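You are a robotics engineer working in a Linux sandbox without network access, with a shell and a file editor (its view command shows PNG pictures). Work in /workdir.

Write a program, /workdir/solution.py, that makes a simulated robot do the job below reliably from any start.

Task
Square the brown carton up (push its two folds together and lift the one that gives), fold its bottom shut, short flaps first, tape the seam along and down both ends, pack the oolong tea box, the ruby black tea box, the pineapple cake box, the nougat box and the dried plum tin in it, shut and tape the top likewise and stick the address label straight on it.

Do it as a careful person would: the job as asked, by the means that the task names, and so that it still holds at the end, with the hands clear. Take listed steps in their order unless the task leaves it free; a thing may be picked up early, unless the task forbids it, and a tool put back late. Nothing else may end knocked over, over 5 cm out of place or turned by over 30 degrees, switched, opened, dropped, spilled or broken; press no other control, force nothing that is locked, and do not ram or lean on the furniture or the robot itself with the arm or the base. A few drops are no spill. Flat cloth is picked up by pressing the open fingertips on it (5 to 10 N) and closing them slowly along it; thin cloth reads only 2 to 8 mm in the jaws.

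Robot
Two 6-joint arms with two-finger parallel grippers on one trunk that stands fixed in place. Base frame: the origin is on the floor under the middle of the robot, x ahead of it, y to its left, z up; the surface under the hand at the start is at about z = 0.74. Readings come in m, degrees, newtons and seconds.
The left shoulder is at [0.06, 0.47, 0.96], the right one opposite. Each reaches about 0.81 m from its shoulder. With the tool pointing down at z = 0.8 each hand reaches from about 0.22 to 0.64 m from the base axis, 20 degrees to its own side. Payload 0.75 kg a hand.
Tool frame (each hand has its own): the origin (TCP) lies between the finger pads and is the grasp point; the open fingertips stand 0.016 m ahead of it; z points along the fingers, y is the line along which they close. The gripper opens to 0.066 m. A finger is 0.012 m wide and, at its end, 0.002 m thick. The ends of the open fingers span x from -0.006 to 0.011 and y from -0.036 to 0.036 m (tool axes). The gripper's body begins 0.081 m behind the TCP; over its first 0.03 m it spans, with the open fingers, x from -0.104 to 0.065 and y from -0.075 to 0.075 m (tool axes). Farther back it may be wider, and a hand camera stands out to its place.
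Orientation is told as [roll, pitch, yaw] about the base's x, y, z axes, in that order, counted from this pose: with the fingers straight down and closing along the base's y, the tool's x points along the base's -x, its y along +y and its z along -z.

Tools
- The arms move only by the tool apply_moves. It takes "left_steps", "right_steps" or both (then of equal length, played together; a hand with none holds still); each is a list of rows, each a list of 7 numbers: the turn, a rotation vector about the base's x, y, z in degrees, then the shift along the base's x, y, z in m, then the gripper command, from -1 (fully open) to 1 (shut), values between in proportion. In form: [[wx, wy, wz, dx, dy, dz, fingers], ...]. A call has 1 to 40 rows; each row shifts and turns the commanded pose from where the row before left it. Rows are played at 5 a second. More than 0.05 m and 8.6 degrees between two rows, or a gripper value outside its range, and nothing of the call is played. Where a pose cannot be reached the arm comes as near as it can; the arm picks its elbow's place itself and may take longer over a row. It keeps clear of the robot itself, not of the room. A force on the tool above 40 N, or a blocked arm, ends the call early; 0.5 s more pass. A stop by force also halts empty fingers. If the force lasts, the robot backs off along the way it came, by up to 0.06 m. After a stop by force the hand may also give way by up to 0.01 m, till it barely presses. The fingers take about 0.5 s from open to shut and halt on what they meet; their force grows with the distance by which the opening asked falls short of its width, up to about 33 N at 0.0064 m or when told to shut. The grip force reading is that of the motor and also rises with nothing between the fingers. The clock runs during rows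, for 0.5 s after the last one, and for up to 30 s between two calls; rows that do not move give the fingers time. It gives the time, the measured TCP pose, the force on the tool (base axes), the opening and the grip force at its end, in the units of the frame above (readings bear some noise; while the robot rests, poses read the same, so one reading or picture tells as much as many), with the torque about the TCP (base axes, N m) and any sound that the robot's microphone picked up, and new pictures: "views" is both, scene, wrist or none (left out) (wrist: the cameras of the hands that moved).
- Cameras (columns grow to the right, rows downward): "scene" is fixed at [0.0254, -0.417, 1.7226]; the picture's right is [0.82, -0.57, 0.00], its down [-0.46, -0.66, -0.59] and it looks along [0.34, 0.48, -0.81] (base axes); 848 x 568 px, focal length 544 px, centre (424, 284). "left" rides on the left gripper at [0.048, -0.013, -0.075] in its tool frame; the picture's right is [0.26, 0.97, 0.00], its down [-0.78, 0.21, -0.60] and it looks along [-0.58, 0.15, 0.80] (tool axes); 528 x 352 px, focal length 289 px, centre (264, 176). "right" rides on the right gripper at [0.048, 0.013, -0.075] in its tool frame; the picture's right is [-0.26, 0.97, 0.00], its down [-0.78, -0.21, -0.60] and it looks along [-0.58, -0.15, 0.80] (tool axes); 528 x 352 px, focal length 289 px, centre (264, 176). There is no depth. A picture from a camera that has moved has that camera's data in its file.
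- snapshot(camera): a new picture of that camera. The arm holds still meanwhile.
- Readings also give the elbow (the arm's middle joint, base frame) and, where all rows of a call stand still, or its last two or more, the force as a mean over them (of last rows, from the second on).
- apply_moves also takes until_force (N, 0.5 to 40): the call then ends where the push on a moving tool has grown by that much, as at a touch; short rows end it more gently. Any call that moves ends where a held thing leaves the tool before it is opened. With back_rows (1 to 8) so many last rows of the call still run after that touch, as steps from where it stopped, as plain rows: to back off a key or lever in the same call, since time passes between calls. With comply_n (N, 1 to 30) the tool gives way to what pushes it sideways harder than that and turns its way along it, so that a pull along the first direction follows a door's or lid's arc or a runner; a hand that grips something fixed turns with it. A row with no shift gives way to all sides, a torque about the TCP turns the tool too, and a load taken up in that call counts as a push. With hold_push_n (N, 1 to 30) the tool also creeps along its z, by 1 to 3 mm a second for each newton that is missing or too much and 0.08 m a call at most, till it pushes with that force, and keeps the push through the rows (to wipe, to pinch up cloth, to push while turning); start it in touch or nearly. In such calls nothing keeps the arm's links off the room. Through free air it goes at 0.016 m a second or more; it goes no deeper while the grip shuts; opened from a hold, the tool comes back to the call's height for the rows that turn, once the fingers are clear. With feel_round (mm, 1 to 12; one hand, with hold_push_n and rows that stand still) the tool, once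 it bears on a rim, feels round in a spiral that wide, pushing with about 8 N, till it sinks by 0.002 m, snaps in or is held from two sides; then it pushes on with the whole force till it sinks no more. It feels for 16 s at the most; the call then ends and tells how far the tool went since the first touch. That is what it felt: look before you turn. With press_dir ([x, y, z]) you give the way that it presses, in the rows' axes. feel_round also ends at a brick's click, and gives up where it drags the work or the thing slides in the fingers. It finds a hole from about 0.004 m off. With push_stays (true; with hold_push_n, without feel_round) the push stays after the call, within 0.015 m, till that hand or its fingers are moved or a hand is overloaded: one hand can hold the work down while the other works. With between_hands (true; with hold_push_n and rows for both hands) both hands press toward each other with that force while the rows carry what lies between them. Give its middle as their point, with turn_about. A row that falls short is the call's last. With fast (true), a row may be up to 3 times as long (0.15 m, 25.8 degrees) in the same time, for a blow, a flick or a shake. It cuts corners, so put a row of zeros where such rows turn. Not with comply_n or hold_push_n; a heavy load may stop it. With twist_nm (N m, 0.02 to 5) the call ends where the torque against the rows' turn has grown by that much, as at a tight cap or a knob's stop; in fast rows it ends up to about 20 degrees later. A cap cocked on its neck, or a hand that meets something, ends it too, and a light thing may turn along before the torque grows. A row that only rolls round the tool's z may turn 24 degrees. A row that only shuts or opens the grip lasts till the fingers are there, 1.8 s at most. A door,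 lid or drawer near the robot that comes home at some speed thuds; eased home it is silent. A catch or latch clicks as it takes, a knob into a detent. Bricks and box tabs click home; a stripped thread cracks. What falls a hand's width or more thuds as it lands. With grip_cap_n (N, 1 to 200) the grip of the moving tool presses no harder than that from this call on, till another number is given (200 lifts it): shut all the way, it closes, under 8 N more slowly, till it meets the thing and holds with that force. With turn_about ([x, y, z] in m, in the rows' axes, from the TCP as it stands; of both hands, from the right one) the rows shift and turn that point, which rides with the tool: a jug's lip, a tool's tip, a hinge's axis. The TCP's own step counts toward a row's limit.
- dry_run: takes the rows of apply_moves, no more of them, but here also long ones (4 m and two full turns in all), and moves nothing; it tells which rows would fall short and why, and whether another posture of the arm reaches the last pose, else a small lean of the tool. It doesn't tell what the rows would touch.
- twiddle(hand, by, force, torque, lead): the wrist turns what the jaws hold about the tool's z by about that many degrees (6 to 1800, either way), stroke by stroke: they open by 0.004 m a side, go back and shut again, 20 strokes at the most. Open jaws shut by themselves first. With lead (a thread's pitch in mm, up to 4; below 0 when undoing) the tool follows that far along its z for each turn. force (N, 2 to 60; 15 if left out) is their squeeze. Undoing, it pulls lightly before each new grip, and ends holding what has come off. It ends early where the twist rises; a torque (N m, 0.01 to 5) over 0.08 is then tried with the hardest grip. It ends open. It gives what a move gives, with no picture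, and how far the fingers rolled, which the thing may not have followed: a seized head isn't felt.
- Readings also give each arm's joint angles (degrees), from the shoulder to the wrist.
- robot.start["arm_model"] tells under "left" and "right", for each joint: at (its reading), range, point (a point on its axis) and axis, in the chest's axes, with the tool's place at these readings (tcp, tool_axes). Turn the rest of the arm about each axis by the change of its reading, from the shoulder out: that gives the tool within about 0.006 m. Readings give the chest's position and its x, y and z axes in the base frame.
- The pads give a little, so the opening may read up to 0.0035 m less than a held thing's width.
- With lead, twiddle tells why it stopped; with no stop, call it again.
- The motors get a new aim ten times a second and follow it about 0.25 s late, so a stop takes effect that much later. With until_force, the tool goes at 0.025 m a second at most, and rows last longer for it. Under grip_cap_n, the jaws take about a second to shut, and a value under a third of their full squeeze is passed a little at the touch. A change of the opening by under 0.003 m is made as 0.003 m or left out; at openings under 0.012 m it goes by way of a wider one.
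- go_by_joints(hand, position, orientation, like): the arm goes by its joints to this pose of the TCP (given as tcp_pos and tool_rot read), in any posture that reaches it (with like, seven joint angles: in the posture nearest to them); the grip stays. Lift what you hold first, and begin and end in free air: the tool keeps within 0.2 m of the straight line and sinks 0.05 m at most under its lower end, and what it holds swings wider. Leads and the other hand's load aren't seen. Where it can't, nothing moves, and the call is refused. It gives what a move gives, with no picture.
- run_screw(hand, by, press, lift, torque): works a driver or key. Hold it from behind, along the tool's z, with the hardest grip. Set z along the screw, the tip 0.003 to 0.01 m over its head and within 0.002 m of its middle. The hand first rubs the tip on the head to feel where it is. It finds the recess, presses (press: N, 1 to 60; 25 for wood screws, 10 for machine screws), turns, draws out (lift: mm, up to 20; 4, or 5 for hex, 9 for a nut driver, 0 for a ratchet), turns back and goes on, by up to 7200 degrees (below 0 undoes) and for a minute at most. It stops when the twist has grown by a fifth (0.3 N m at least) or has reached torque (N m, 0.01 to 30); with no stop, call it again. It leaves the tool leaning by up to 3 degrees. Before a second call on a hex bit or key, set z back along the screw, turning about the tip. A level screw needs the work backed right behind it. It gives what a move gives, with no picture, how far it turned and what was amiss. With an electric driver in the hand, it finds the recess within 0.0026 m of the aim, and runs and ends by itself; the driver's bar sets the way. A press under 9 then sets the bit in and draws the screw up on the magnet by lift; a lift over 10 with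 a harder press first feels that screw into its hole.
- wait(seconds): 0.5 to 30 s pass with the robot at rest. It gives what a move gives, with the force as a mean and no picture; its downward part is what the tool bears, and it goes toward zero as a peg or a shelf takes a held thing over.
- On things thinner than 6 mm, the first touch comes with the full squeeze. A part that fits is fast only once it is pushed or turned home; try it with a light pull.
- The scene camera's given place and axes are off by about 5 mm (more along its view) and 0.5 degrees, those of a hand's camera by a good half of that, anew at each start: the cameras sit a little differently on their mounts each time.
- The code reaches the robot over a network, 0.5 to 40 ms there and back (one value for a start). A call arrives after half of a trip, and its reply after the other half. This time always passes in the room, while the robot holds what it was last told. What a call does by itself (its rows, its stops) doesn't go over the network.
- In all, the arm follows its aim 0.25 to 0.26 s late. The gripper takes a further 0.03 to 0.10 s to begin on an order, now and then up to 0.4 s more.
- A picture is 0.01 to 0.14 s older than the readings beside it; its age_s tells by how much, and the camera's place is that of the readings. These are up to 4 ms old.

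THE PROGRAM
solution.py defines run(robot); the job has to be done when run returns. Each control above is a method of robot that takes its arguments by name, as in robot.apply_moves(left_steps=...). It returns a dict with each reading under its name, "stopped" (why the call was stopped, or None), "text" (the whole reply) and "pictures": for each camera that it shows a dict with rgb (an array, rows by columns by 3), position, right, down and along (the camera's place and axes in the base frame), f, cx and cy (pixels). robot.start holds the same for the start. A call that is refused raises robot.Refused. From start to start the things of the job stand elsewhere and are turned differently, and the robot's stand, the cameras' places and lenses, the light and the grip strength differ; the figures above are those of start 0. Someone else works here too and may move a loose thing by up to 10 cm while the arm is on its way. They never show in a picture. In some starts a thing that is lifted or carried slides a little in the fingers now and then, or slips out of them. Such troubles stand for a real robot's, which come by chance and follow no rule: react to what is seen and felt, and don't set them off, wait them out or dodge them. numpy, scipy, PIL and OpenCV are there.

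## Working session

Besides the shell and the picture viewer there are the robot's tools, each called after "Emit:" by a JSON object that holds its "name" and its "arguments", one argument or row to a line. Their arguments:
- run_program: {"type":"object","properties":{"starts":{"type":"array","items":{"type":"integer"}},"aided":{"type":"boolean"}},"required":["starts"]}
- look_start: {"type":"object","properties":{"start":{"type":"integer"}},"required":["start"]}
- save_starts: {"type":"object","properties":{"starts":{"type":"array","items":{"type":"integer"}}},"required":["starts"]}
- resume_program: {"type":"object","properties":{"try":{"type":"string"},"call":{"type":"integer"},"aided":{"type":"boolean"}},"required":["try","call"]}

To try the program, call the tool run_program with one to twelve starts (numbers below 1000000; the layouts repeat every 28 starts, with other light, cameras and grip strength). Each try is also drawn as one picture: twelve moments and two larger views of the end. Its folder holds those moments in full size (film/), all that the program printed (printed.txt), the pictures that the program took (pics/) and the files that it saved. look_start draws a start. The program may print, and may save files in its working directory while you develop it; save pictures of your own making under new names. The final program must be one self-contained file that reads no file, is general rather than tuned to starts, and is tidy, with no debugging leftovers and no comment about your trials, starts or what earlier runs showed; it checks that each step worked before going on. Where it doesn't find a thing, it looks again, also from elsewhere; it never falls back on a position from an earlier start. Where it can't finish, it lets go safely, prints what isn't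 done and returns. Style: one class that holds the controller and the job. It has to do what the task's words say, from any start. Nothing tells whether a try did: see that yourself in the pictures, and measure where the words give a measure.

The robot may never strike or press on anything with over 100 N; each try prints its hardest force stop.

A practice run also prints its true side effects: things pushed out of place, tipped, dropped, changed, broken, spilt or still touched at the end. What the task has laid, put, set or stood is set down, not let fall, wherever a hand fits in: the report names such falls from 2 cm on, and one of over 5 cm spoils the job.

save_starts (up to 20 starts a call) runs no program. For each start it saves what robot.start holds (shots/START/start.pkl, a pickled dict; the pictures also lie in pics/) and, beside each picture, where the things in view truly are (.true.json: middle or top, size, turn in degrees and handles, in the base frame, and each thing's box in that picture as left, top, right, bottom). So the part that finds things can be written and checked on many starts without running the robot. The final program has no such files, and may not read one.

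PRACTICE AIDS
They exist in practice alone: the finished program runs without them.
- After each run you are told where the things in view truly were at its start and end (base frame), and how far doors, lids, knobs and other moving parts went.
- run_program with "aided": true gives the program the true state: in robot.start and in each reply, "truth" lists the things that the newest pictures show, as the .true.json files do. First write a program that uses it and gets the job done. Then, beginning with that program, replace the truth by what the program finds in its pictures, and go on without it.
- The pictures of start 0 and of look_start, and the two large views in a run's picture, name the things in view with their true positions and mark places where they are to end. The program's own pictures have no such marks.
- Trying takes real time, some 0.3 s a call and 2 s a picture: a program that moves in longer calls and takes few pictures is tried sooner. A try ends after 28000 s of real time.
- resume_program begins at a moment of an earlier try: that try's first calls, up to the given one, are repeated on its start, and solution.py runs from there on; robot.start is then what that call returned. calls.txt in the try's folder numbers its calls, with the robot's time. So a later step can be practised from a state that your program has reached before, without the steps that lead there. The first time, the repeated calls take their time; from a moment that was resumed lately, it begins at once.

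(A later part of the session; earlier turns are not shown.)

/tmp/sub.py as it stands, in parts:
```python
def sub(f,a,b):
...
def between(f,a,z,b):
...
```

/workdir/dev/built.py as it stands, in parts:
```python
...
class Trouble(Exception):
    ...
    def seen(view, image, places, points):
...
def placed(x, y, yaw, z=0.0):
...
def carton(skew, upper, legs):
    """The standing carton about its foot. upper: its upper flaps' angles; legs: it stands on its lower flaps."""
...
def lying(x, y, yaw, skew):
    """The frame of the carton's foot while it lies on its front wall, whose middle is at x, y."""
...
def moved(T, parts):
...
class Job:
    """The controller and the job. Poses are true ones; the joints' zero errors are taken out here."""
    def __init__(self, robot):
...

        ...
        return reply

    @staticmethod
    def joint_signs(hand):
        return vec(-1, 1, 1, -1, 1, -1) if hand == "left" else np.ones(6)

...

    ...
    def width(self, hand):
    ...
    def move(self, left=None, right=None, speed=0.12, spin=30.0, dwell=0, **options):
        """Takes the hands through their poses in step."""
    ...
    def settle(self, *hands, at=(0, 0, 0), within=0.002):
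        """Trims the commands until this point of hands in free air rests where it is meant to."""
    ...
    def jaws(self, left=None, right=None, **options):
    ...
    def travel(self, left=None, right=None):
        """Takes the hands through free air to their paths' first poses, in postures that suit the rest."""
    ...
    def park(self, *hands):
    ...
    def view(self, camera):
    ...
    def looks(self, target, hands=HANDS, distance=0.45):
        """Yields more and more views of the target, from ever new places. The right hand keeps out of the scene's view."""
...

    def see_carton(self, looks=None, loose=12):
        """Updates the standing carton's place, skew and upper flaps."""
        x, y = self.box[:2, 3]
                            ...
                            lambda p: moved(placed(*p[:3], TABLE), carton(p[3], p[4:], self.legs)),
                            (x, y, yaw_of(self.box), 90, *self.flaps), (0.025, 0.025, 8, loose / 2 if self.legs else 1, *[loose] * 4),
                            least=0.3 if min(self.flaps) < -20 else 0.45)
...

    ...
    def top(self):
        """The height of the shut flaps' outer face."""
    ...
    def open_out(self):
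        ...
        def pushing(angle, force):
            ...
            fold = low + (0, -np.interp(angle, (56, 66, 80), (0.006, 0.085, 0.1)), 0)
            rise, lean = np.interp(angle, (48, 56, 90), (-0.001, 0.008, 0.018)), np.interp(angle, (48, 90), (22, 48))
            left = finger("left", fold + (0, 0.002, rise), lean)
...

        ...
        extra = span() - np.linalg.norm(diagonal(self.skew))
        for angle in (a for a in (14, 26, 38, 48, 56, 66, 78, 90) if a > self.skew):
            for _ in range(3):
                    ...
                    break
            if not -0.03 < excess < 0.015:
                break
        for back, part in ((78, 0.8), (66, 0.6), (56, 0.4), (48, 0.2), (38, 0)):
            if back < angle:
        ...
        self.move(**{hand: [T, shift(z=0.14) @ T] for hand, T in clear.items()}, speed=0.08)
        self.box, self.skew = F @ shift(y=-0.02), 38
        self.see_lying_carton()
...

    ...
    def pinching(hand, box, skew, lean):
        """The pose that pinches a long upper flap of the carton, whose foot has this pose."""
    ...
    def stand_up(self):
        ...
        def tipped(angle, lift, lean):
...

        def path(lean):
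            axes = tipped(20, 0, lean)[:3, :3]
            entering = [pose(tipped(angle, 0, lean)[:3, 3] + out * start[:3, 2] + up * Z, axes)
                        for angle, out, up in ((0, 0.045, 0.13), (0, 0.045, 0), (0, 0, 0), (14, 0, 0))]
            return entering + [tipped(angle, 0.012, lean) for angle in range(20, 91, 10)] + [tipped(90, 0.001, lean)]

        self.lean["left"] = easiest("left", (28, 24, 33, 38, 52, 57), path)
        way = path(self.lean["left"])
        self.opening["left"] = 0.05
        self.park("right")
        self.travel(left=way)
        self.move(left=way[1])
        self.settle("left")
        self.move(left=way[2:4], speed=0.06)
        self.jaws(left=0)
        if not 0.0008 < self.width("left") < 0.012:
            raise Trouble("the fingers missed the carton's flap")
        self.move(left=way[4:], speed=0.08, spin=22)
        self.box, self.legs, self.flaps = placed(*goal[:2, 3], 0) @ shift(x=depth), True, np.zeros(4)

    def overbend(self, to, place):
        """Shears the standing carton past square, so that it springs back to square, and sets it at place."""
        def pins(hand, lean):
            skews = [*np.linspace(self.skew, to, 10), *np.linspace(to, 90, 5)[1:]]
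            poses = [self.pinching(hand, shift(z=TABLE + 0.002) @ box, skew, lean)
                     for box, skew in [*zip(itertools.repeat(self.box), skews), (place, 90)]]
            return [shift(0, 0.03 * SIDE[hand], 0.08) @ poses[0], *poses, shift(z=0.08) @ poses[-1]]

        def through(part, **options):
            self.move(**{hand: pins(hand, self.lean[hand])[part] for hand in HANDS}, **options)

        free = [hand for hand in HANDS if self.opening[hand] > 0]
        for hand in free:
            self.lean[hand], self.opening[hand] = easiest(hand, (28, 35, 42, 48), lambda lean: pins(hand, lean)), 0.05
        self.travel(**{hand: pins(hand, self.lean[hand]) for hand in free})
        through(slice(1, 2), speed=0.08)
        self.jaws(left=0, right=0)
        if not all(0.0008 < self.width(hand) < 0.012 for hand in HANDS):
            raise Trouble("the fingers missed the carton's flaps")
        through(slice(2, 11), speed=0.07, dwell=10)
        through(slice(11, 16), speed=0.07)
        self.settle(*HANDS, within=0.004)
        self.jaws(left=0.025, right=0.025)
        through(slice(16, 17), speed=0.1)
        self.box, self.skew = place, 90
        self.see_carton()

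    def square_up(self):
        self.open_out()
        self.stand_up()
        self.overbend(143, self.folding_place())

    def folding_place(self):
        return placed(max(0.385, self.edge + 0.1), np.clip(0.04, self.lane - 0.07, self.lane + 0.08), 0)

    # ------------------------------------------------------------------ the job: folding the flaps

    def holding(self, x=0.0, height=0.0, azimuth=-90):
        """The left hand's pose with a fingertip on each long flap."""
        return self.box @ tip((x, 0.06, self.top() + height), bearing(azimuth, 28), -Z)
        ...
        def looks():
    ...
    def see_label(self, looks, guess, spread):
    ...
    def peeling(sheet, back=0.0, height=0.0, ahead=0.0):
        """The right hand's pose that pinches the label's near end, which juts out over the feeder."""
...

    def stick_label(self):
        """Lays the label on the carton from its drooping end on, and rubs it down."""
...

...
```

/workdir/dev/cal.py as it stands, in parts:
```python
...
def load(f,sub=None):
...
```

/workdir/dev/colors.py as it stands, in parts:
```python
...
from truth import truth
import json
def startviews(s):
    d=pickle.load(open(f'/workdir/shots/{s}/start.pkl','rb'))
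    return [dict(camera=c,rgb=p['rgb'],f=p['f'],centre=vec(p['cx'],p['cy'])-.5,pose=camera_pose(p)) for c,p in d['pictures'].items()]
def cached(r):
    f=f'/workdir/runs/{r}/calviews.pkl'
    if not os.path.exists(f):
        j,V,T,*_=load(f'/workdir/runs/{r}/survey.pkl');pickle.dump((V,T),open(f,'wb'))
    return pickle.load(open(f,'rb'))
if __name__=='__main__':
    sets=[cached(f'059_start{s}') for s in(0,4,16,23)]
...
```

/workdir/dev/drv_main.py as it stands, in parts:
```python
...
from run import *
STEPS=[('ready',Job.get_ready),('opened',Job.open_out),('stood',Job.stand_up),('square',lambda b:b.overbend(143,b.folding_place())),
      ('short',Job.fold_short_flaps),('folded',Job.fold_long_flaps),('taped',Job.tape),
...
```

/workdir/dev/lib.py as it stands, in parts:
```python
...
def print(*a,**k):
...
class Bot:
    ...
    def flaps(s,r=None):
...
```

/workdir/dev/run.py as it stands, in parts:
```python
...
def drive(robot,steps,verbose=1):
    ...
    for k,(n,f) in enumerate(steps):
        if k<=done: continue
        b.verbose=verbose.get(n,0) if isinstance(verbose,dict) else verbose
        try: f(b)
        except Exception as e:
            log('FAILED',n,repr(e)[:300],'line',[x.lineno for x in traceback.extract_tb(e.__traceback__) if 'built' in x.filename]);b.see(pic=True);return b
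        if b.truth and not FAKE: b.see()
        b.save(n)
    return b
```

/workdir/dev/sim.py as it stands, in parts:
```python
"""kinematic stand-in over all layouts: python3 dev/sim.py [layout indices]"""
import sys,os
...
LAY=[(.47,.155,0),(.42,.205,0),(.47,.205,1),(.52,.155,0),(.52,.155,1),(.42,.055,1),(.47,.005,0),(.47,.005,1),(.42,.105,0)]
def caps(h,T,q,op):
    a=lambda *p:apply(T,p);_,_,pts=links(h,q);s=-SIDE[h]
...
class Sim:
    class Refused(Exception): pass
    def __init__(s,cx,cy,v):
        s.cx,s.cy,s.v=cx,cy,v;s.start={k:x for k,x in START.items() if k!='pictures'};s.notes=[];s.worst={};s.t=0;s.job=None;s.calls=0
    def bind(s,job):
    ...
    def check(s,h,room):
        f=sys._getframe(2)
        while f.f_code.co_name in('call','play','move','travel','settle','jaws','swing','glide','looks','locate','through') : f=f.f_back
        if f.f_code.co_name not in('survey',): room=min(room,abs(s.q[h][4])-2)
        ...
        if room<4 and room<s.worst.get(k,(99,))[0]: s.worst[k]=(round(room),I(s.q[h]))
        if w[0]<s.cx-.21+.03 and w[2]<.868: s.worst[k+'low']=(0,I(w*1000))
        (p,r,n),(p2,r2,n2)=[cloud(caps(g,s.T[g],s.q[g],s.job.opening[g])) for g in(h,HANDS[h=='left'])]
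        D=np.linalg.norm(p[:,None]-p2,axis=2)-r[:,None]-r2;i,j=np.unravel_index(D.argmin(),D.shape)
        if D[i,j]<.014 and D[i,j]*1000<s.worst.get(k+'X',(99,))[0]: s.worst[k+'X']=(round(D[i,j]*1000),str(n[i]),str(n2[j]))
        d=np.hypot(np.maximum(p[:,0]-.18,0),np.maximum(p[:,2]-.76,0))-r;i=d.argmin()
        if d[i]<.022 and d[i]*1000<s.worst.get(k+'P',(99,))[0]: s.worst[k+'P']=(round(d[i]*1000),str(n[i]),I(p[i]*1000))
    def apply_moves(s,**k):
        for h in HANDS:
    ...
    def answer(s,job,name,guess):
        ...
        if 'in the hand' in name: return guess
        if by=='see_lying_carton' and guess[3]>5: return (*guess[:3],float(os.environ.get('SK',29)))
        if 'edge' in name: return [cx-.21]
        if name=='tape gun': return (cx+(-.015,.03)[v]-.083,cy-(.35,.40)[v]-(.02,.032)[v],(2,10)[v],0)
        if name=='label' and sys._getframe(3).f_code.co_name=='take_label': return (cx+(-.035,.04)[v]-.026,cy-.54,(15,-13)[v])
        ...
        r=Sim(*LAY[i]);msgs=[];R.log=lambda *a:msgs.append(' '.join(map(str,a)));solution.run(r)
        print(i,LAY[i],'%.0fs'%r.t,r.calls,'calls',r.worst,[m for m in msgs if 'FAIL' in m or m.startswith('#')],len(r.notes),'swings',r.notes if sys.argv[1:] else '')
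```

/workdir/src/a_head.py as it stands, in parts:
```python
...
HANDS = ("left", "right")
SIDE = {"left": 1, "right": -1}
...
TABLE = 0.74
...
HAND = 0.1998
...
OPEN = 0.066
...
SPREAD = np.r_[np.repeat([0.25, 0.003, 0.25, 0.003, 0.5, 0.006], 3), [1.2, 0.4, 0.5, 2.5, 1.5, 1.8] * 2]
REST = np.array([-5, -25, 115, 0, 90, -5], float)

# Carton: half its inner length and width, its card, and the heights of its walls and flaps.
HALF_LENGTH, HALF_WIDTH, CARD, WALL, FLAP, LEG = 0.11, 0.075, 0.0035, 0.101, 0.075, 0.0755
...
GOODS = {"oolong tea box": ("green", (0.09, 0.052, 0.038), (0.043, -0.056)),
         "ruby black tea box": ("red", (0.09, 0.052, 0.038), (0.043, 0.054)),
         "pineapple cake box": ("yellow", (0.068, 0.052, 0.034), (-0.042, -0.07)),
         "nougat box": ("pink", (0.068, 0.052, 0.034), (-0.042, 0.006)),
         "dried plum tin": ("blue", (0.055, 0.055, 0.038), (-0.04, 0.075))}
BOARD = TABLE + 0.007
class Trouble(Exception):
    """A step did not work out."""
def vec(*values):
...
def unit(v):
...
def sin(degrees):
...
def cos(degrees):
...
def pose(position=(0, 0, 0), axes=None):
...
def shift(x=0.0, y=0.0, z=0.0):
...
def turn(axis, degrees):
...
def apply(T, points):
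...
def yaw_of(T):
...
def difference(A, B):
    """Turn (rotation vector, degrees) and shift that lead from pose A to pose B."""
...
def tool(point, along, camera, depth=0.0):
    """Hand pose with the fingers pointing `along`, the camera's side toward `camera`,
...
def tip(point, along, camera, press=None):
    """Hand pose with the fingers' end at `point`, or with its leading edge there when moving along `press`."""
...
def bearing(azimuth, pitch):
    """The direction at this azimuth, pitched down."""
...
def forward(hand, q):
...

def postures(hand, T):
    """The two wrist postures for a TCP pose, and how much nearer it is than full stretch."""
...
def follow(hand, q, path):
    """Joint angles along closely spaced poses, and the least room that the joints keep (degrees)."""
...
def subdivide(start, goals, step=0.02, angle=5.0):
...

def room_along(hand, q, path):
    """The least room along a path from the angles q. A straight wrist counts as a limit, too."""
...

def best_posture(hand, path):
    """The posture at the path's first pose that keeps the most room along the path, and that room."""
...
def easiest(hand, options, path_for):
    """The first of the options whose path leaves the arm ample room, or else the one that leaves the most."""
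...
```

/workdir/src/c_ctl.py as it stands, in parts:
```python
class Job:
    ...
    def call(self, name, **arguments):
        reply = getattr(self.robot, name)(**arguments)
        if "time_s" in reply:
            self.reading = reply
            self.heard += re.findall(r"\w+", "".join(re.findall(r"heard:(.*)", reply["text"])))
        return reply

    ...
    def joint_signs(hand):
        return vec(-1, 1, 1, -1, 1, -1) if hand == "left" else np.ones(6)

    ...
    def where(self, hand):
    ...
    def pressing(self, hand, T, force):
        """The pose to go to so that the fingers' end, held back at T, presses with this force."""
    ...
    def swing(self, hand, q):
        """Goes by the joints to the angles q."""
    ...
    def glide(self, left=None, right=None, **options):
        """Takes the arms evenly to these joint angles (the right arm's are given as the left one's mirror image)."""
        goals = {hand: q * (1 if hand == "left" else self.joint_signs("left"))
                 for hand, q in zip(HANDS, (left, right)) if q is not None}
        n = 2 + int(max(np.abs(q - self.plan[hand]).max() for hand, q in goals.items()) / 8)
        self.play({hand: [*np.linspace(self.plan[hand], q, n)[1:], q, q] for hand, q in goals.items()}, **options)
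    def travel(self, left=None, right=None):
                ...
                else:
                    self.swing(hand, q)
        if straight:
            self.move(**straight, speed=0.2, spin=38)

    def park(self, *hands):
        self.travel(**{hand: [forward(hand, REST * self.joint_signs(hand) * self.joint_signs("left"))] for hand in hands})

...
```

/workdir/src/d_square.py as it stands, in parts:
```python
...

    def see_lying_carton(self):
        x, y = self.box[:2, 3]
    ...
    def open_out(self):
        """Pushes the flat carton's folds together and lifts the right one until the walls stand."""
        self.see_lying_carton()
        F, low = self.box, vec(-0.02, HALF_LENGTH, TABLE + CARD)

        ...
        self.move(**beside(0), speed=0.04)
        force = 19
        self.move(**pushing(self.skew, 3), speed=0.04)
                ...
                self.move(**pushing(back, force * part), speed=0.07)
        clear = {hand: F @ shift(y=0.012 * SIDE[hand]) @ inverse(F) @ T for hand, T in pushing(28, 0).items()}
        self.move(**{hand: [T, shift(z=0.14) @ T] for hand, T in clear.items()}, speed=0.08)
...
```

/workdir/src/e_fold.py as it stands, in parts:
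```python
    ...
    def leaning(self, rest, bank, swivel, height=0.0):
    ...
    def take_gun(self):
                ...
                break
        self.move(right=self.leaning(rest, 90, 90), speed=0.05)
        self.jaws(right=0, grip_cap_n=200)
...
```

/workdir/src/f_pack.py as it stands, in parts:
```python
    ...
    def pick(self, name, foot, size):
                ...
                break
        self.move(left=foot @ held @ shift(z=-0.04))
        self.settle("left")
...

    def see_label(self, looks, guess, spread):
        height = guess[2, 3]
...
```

```bash
cd /workdir && cp dev/drv_main.py solution.py && python3 - <<'P'
import sys;sys.path.insert(0,'dev')
from sub import *
between('src/a_head.py','def room_along(','def best_posture','''def over_ledge(T):
    """How far (mm) the hand and its wrist keep from the ledge that carries the arms."""
    ends, wrist = apply(T, [(0, 0.075, -0.088), (0, -0.075, -0.088)])[:, ::2], apply(T, -HAND * Z)[::2]
    return 1000 * min((ends - (0.19, 0.832)).max(1).min(), np.linalg.norm(np.maximum(wrist - (0.14, 0.8), 0)) - 0.072)


def room_along(hand, q, path):
    """The least room along a path from the angles q. A straight wrist and the ledge count as limits, too."""
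    path = subdivide(forward(hand, q), path)
    angles, room = follow(hand, q, path)
    return min(room, np.abs(np.array(angles)[:, 4]).min() - 6, *map(over_ledge, path))


''')
f='src/d_square.py'
# open_out
sub(f,"np.interp(angle, (48, 90), (22, 48))","np.interp(angle, (48, 98), (22, 52))")
sub(f,"(14, 26, 38, 48, 56, 66, 78, 90) if","(14, 26, 38, 48, 56, 66, 78, 88, 98) if")
sub(f,"""            if not -0.03 < excess < 0.015:
                break
        for back, part in ((78, 0.8), (66, 0.6), (56, 0.4), (48, 0.2), (38, 0)):""","""            if excess > 0.015:
                break
        for back, part in ((88, 0.9), (78, 0.8), (66, 0.6), (56, 0.4), (48, 0.2), (38, 0)):""")
sub(f,"self.box, self.skew = F @ shift(y=-0.02), 38","self.box, self.skew = F @ shift(y=-0.02), 42")
# see_carton with skew
sub(f,'''    def see_carton(self, looks=None, loose=12):
        """Updates the standing carton's place, skew and upper flaps."""''','''    def see_carton(self, looks=None, loose=12, skew=90):
        """Updates the standing carton's place, skew and upper flaps."""''')
sub(f,"(x, y, yaw_of(self.box), 90, *self.flaps)","(x, y, yaw_of(self.box), skew, *self.flaps)")
between(f,"        def path(lean):\n            axes = tipped(20","    def overbend(",'''        def path(lean):
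            stops = ((0, 0.032, 0.13, 35), (0, 0.032, 0.018, 35), (0, 0, 0.004, 33), (14, 0, 0, 24))
            entering = [pose(tipped(angle, 0, lean)[:3, 3] + out * start[:3, 2] + up * Z, tipped(pitch, 0, lean)[:3, :3])
                        for angle, out, up, pitch in stops]
            return entering + [tipped(angle, 0.012, lean) for angle in range(24, 91, 11)] + [tipped(90, 0.001, lean)]

        self.lean["left"] = easiest("left", (28, 33, 38, 44, 52, 57), path)
        way = path(self.lean["left"])
        self.opening["left"] = OPEN
        self.park("right")
        self.travel(left=way)
        self.move(left=shift(z=0.03) @ way[1])
        self.settle("left")
        self.move(left=way[1:4], speed=0.06)
        self.jaws(left=0)
        if not 0.0008 < self.width("left") < 0.012:
            raise Trouble("the fingers missed the carton's flap")
        self.move(left=way[4:], speed=0.08, spin=22)
        self.box, self.legs, self.flaps = placed(*goal[:2, 3], 0) @ shift(x=depth), True, np.zeros(4)
        self.see_carton(self.looks(apply(self.box, (self.top() - 0.02) * Z), ["right"]), skew=skew + 7)

''')
between(f,"    def overbend(","    def folding_place",'''    def overbend(self, to, place):
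        """Shears the standing carton past square, so that it springs back to square, and sets it at place."""
        def pins(hand, lean):
            skews = [*np.linspace(self.skew, to, 10), *np.linspace(to, 90, 5)[1:]]
            poses = [self.pinching(hand, shift(z=TABLE + 0.002) @ box, skew, lean)
                     for box, skew in [*zip(itertools.repeat(self.box), skews), (place, 90)]]
            return [shift(0, 0.06 * SIDE[hand], 0.075) @ poses[0], *poses, shift(z=0.08) @ poses[-1]]

        def through(part, **options):
            self.move(**{hand: pins(hand, self.lean[hand])[part] for hand in HANDS}, **options)

        free = [hand for hand in HANDS if self.opening[hand] > 0]
        for hand in free:
            self.lean[hand], self.opening[hand] = easiest(hand, (40, 46, 34, 52), lambda lean: pins(hand, lean)), 0.05
        self.travel(**{hand: pins(hand, self.lean[hand]) for hand in free})
        through(slice(1, 2), speed=0.08)
        self.jaws(left=0, right=0)
        if not all(0.0008 < self.width(hand) < 0.012 for hand in HANDS):
            raise Trouble("the fingers missed the carton's flaps")
        through(slice(2, 11), speed=0.07, dwell=10)
        through(slice(11, 16), speed=0.07)
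        self.settle(*HANDS, within=0.004)
        self.jaws(left=0.025, right=0.025)
        through(slice(16, 17), speed=0.1)
        self.box = place
        self.see_carton(loose=20)

    def square_up(self):
        """Overbends the carton, by as much as it sprang back before, until it stays square."""
        spring = 55
        for _ in range(4):
            to = 90 + spring * np.sign(90 - self.skew)
            self.overbend(to, self.folding_place())
            if abs(self.skew - 90) < 3.5:
                return
            spring = min(abs(to - self.skew), 74)
        raise Trouble("the carton does not stay square")

''')
f='src/f_pack.py'
between(f,"    @staticmethod\n    def peeling(","    def stick_label",'''    def peeling(self, sheet, back=0.0, height=0.0, ahead=0.0, slant=None):
        """The right hand's pose that pinches the label's near end, which juts out over the feeder."""
        pinch = sheet @ tool((ahead - 0.048, 0.018, height), bearing(-40, 18), -bearing(50, 0))
        return pinch @ turn(Y, self.slant if slant is None else slant) @ shift(z=-0.011 - back)

    def take_label(self):
        def path(slant):
            return [self.peeling(sheet, *stop, 0, slant) for stop in ((0.035, 0.08), (0.035, 0), (0, 0), (0, 0.1))]

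        sheet = self.see_label(self.looks(self.feeder[:3, 3], ["right"], 0.33), self.feeder, (0.08, 0.08, 25))
        self.opening["right"], self.slant = 0.03, easiest("right", (0, 8, 16, 24, 32), path)
        self.travel(right=path(self.slant))
        for _ in range(3):
            self.move(right=self.peeling(sheet, 0.035))
            self.settle("right")
            before, sheet = sheet, self.see_label(iter([[self.view("right"), self.view("scene")]]), sheet, (0.04, 0.04, 10))
            if np.linalg.norm(sheet[:3, 3] - before[:3, 3]) < 0.008:
                break
        self.move(right=self.peeling(sheet), speed=0.03)
        self.settle("right")
        self.jaws(right=0, grip_cap_n=200)
        self.move(right=self.peeling(sheet, 0, 0.06), speed=0.03)
        self.move(right=self.peeling(sheet, 0, 0.13))

''')
sub('dev/drv_main.py',"('square',lambda b:b.overbend(143,b.folding_place()))","('square',Job.square_up)")
# sim: true layouts + ledge
f='dev/sim.py'
between(f,"LAY=[","def caps(",'''import json
def layout(n):
    d={}
    for f in glob.glob(f'/workdir/shots/{n}/pics/*.true.json'):
        j=json.load(open(f))
        for t in (j if isinstance(j,list) else j.get('things',j.get('truth',[]))):
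            if 'yaw' in t and 'centre' in t: d[t['name']]=vec(*t['centre'][:2],t['yaw'])
    d.setdefault('brown carton',vec(.47,.205,-90));c=d['brown carton'];return (round(c[0]/.05-.4)*.05+.02,c[1],n%2,d)
LAY=[layout(n) for n in range(28)]
''')
sub(f,"    def __init__(s,cx,cy,v):\n","    def __init__(s,cx,cy,v,d):\n        s.d=d\n")
between(f,"        d=np.hypot(np.maximum(p[:,0]-.18","    def apply_moves",'''        d=over_ledge(s.T[h])
        if d<6 and d<s.worst.get(k+'P',(99,))[0]: s.worst[k+'P']=(round(d),I(s.T[h][:3,3]*1000))
''')
sub(f,"        if w[0]<s.cx-.21+.03 and w[2]<.868: s.worst[k+'low']=(0,I(w*1000))\n","")
sub(f,"        if name=='tape gun': return","""        if name=='tape gun' and 'red tape gun' in s.d: g=s.d['red tape gun'];return (*apply(placed(*g),(-.083,-.018,0))[:2],g[2],0)
        if name=='label' and sys._getframe(3).f_code.co_name=='take_label' and 'address label' in s.d: return s.d['address label']+(0,0,90)
        if name in GOODS and name in s.d: return s.d[name]+(0,0,90)
        if name=='carton' and sys._getframe(3).f_code.co_name=='overbend' and 'OB' in os.environ:
            s.ob=getattr(s,'ob',0)+1;return (*guess[:3],(76,100,90)[s.ob-1],*guess[4:])
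        if name=='tape gun': return""")
sub(f,"print(i,LAY[i],","print(i,I(vec(*LAY[i][:2])*1000),getattr(r.job,'lean',0).values(),getattr(r.job,'slant',0),")
sub(f,"os.environ.get('SK',29)","os.environ.get('SK',37)")
P
cp dev/drv_main.py solution.py; ./build.sh; python3 - <<'P'
import sys;sys.path.insert(0,'/workdir/dev')
from built import *
j=Job.__new__(Job)
for s in(0,24): T=j.peeling(pose(),slant=s);print(np.degrees(np.arctan2(T[1,2],T[0,2])))
P
(OB=1 python3 dev/sim.py $(seq 0 13) > /tmp/a.txt &  OB=1 python3 dev/sim.py $(seq 14 27) > /tmp/b.txt; wait); cat /tmp/a.txt /tmp/b.txt | sed 's/swings.*//;s/dict_values//' | cut -c1-600
```

```text
-40.0
-65.08622760953749
0 (470,155) ([40, 40]) 0 834s 341 calls {} [] 5 
1 (420,102) ([40, 40]) 0 843s 342 calls {} [] 9 
2 (470,155) ([40, 40]) 0 835s 341 calls {} [] 5 
3 (470,102) ([40, 40]) 0 831s 341 calls {} [] 7 
4 (470,5) ([40, 40]) 0 830s 342 calls {} [] 8 
5 (470,105) ([40, 40]) 0 831s 341 calls {} [] 7 
6 (470,5) ([40, 40]) 0 828s 342 calls {} [] 8 
7 (470,105) ([40, 40]) 0 830s 341 calls {} [] 7 
8 (420,155) ([40, 40]) 16 845s 342 calls {'pick:1307l': (4, '(-16,6,155,55,6,-70)'), 'pick:1308l': (4, '(-16,6,155,55,6,-70)')} [] 9 
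9 (520,155) ([40, 40]) 0 839s 343 calls {'see_lying_carton:811r': (3, '(39,36,34,6,102,-49)')} [] 7 
10 (470,105) ([40, 40]) 0 833s 341 calls {} [] 7 
11 (420,105) ([40, 40]) 0 842s 342 calls {} [] 9 
12 (520,155) ([40, 40]) 0 838s 343 calls {'see_lying_carton:811r': (3, '(39,36,34,6,102,-49)')} [] 7 
13 (420,155) ([40, 40]) 0 844s 342 calls {} [] 9 
14 (470,169) ([40, 40]) 0 841s 342 calls {} [] 7 
15 (420,55) ([40, 40]) 0 839s 342 calls {} [] 9 
16 (420,205) ([40, 40]) 0 853s 349 calls {'see_lying_carton:811r': (4, '(49,36,35,6,101,-49)'), 'pick:1307l': (2, '(4,7,152,-16,4,20)'), 'pick:1308l': (2, '(4,7,152,-16,4,20)')} [] 9 
17 (420,105) ([40, 40]) 0 842s 342 calls {} [] 9 
18 (420,55) ([40, 40]) 32 842s 342 calls {} [] 9 
19 (470,105) ([40, 40]) 0 833s 341 calls {} [] 7 
20 (420,155) ([40, 40]) 0 842s 342 calls {} [] 9 
21 (520,155) ([40, 40]) 0 838s 343 calls {'see_lying_carton:811r': (3, '(39,36,34,6,102,-49)')} [] 7 
22 (470,155) ([40, 40]) 0 835s 341 calls {} [] 5 
23 (420,205) ([40, 40]) 8 852s 349 calls {'see_lying_carton:811r': (4, '(49,36,35,6,101,-49)'), 'pick:1307l': (-1, '(2,3,159,-41,1,43)'), 'pick:1308l': (-1, '(2,3,159,-41,1,43)'), 'pick:1311l': (1, '(2,2,159,-32,3,34)')} [] 9 
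24 (420,155) ([40, 40]) 32 846s 342 calls {'pick:1307l': (3, '(-10,7,152,35,5,-45)'), 'pick:1308l': (3, '(-10,7,152,35,5,-45)')} [] 9 
25 (420,55) ([40, 40]) 8 839s 342 calls {} [] 9 
26 (470,205) ([40, 40]) 0 843s 343 calls {} [] 7 
27 (470,205) ([40, 40]) 0 842s 343 calls {'pick:1307l': (3, '(-3,8,149,10,5,-13)'), 'pick:1308l': (3, '(-3,8,149,10,5,-13)')} [] 7 
```

```bash
cd /workdir && python3 - <<'P'
import sys;sys.path.insert(0,'dev')
from sub import *
f='src/c_ctl.py'
sub(f,'''        reply = getattr(self.robot, name)(**arguments)
''','''        try:
            reply = getattr(self.robot, name)(**arguments)
        except self.robot.Refused as refusal:
            raise Trouble(str(refusal)) from refusal
''')
sub(f,'''                else:
                    self.swing(hand, q)
''','''                    continue
                try:
                    self.swing(hand, q)
                except Trouble:
                    self.swing(hand, mirrored(hand, REST))
                    self.swing(hand, q)
''')
sub(f,'''        goals = {hand: q * (1 if hand == "left" else self.joint_signs("left"))
                 for hand, q in zip(HANDS, (left, right)) if q is not None}
''','''        goals = {hand: mirrored(hand, q) for hand, q in zip(HANDS, (left, right)) if q is not None}
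''')
sub(f,'''REST * self.joint_signs(hand) * self.joint_signs("left"))''','''mirrored(hand, REST))''')
sub(f,'''        return vec(-1, 1, 1, -1, 1, -1) if hand == "left" else np.ones(6)''','''        return MIRROR if hand == "left" else np.ones(6)''')
sub('src/a_head.py','''REST = np.array([-5, -25, 115, 0, 90, -5], float)
''','''REST = np.array([-5, -25, 115, 0, 90, -5], float)
MIRROR = np.array([-1, 1, 1, -1, 1, -1])
''')
sub('src/a_head.py','''def postures(hand, T):''','''def mirrored(hand, q):
    """The hand's joint angles that match these of the left one."""
    return q if hand == "left" else q * MIRROR


def postures(hand, T):''')
t=open(f).read()
t+='''
    def approach(self, place, hovering, see):
        """Hovers by a thing and looks again, until it lies where it was last seen. Returns its pose."""
        for _ in range(4):
            poses = hovering(place)
            self.move(**poses)
            self.settle(*poses)
            before, place = place, see([[self.view(camera) for camera in (*poses, "scene")]], place)
            if np.linalg.norm(difference(before, place)[3:]) < 0.008:
                return place
            self.move(**{hand: shift(z=0.03) @ T for hand, T in poses.items()})
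        raise Trouble("the thing does not stay where it is seen")
'''
open(f,'w').write(t)
f='src/d_square.py'
between(f,"    def see_lying_carton(self):","    def see_carton(",'''    def see_lying_carton(self, looks=None, guess=None):
        guess = self.box if guess is None else guess
        x, y, yaw, self.skew = self.locate(
            "carton", looks or self.looks(apply(guess, (0, -0.06, TABLE + 0.03))), ["card"],
            lambda p: moved(lying(*p), carton(p[3], [0] * 4, True)),
            (*guess[:2, 3], yaw_of(guess), self.skew), (0.05, 0.05, 10, 2 if self.skew < 5 else 15))
        self.box = placed(x, y, yaw)
        return self.box

''')
between(f,'''        self.see_lying_carton()
        F, low =''',"        force = 19",'''        low = vec(-0.02, HALF_LENGTH, TABLE + CARD)

        def finger(hand, point, lean):
            return self.box @ pose(point) @ turn(Y, -15) @ tip((0, 0, 0), bearing(-90 * SIDE[hand], 90 - lean), -X)

        def diagonal(angle):
            return vec(0, -2 * HALF_LENGTH - 2 * HALF_WIDTH * cos(angle), 2 * HALF_WIDTH * sin(angle))

        def pushing(angle, force, aside=0.0):
            push = self.box[:3, :3] @ unit(diagonal(angle)) * force
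            fold = low + (0, -np.interp(angle, (56, 66, 80), (0.006, 0.085, 0.1)), 0)
            rise, lean = np.interp(angle, (48, 56, 90), (-0.001, 0.008, 0.018)), np.interp(angle, (48, 98), (22, 52))
            left = finger("left", fold + (0, 0.002 + aside, rise), lean)
            right = finger("right", fold + diagonal(angle) - (0, 0.004 + aside, 0.005 + 0.005 * sin(angle)), 10)
            return dict(left=self.pressing("left", left, push * (1, 1, 0) - 3 * Z * (angle < 30)),
                        right=self.pressing("right", right, -push))

        def span():
            return np.linalg.norm(apply(self.where("left"), 0.016 * Z) - apply(self.where("right"), 0.016 * Z))

        def beside(height):
            return dict(left=finger("left", low + (0, 0.011, height), 10),
                        right=finger("right", low + diagonal(self.skew) + (0, -0.019, height - 0.003), 5))

        self.see_lying_carton()
        self.opening.update(left=0, right=0)
        self.travel(**{hand: [T, beside(0)[hand]] for hand, T in beside(0.12).items()})
        self.approach(self.box, lambda _: beside(0.03), self.see_lying_carton)
        self.move(**beside(0), speed=0.04)
''')
between(f,"        clear = {hand: F @","        self.see_lying_carton()\n        if self.skew < 20",'''        self.move(**{hand: [T, shift(z=0.14) @ T] for hand, T in pushing(28, 0, 0.012).items()}, speed=0.08)
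        self.box, self.skew = self.box @ shift(y=-0.02), 42
''')
f='src/e_fold.py'
between(f,'''        for _ in range(3):
            self.move(right=self.leaning(rest, 90, 90, 0.06))''',"        self.move(right=self.leaning(rest, 90, 90), speed=0.05)",'''        rest = self.approach(rest, lambda T: dict(right=self.leaning(T, 90, 90, 0.06)), self.see_gun)
''')
f='src/f_pack.py'
between(f,'''        self.opening["left"] = OPEN
        self.travel(left=[foot @ held @ shift(z=-0.13)''','''        self.move(left=foot @ held @ shift(z=-0.04))''','''
        def path(yaw):
            grip = foot @ turn(Z, yaw) @ held
            return [grip @ shift(z=-0.13), grip, shift(z=0.15) @ grip, self.setting(name, 0, 0.14) @ held]

        yaw = easiest("left", (0, -35, 35, -70, 70) if size[0] == size[1] else (0, 180), path)
        self.opening["left"] = OPEN
        self.travel(left=path(yaw))
        foot = self.approach(foot @ turn(Z, yaw), lambda T: dict(left=T @ held @ shift(0.035, 0, -0.065)),
                             lambda looks, T: self.see_goods(name, looks, T, (0.11, 0.11, 25))[0])
        foot[2, 3] = (foot[2, 3] + BOARD) / 2
''')
between(f,'''        for _ in range(3):
            self.move(right=self.peeling(sheet, 0.035))''',"        self.move(right=self.peeling(sheet), speed=0.03)",'''        sheet = self.approach(sheet, lambda T: dict(right=self.peeling(T, 0.035)), self.see_label)
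''')
sub(f,"def see_label(self, looks, guess, spread):","def see_label(self, looks, guess, spread=(0.04, 0.04, 10)):")
sub('dev/sim.py',"if by=='see_lying_carton' and guess[3]>5","if by=='see_lying_carton' and guess[3]>35")
sub('dev/sim.py',"if name=='label' and sys._getframe(3).f_code.co_name=='take_label' and","if name=='label' and sys._getframe(3).f_code.co_name in('take_label','approach') and")
sub('dev/sim.py',"'looks','locate','through')","'looks','locate','through','approach')")
P
./build.sh; (python3 dev/sim.py 0 8 16 18 > /tmp/a.txt &  python3 dev/sim.py 23 24 27 9 > /tmp/b.txt; wait); cat /tmp/a.txt /tmp/b.txt | sed 's/swings.*//;s/dict_values//' | cut -c1-600
```

```text
0 (470,155) ([28, 40]) 0 799s 323 calls {} [] 5 
8 (420,155) ([57, 40]) 16 810s 324 calls {} [] 9 
16 (420,205) ([57, 40]) 0 822s 331 calls {'see_lying_carton:835r': (4, '(49,36,35,6,101,-49)')} [] 9 
18 (420,55) ([57, 40]) 32 807s 324 calls {} [] 9 
23 (420,205) ([57, 40]) 8 820s 331 calls {'see_lying_carton:835r': (4, '(49,36,35,6,101,-49)')} [] 9 
24 (420,155) ([57, 40]) 32 810s 324 calls {} [] 9 
27 (470,205) ([52, 40]) 0 811s 325 calls {} [] 7 
9 (520,155) ([52, 40]) 0 805s 325 calls {'see_lying_carton:835r': (3, '(39,36,34,6,102,-49)')} [] 7 
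```

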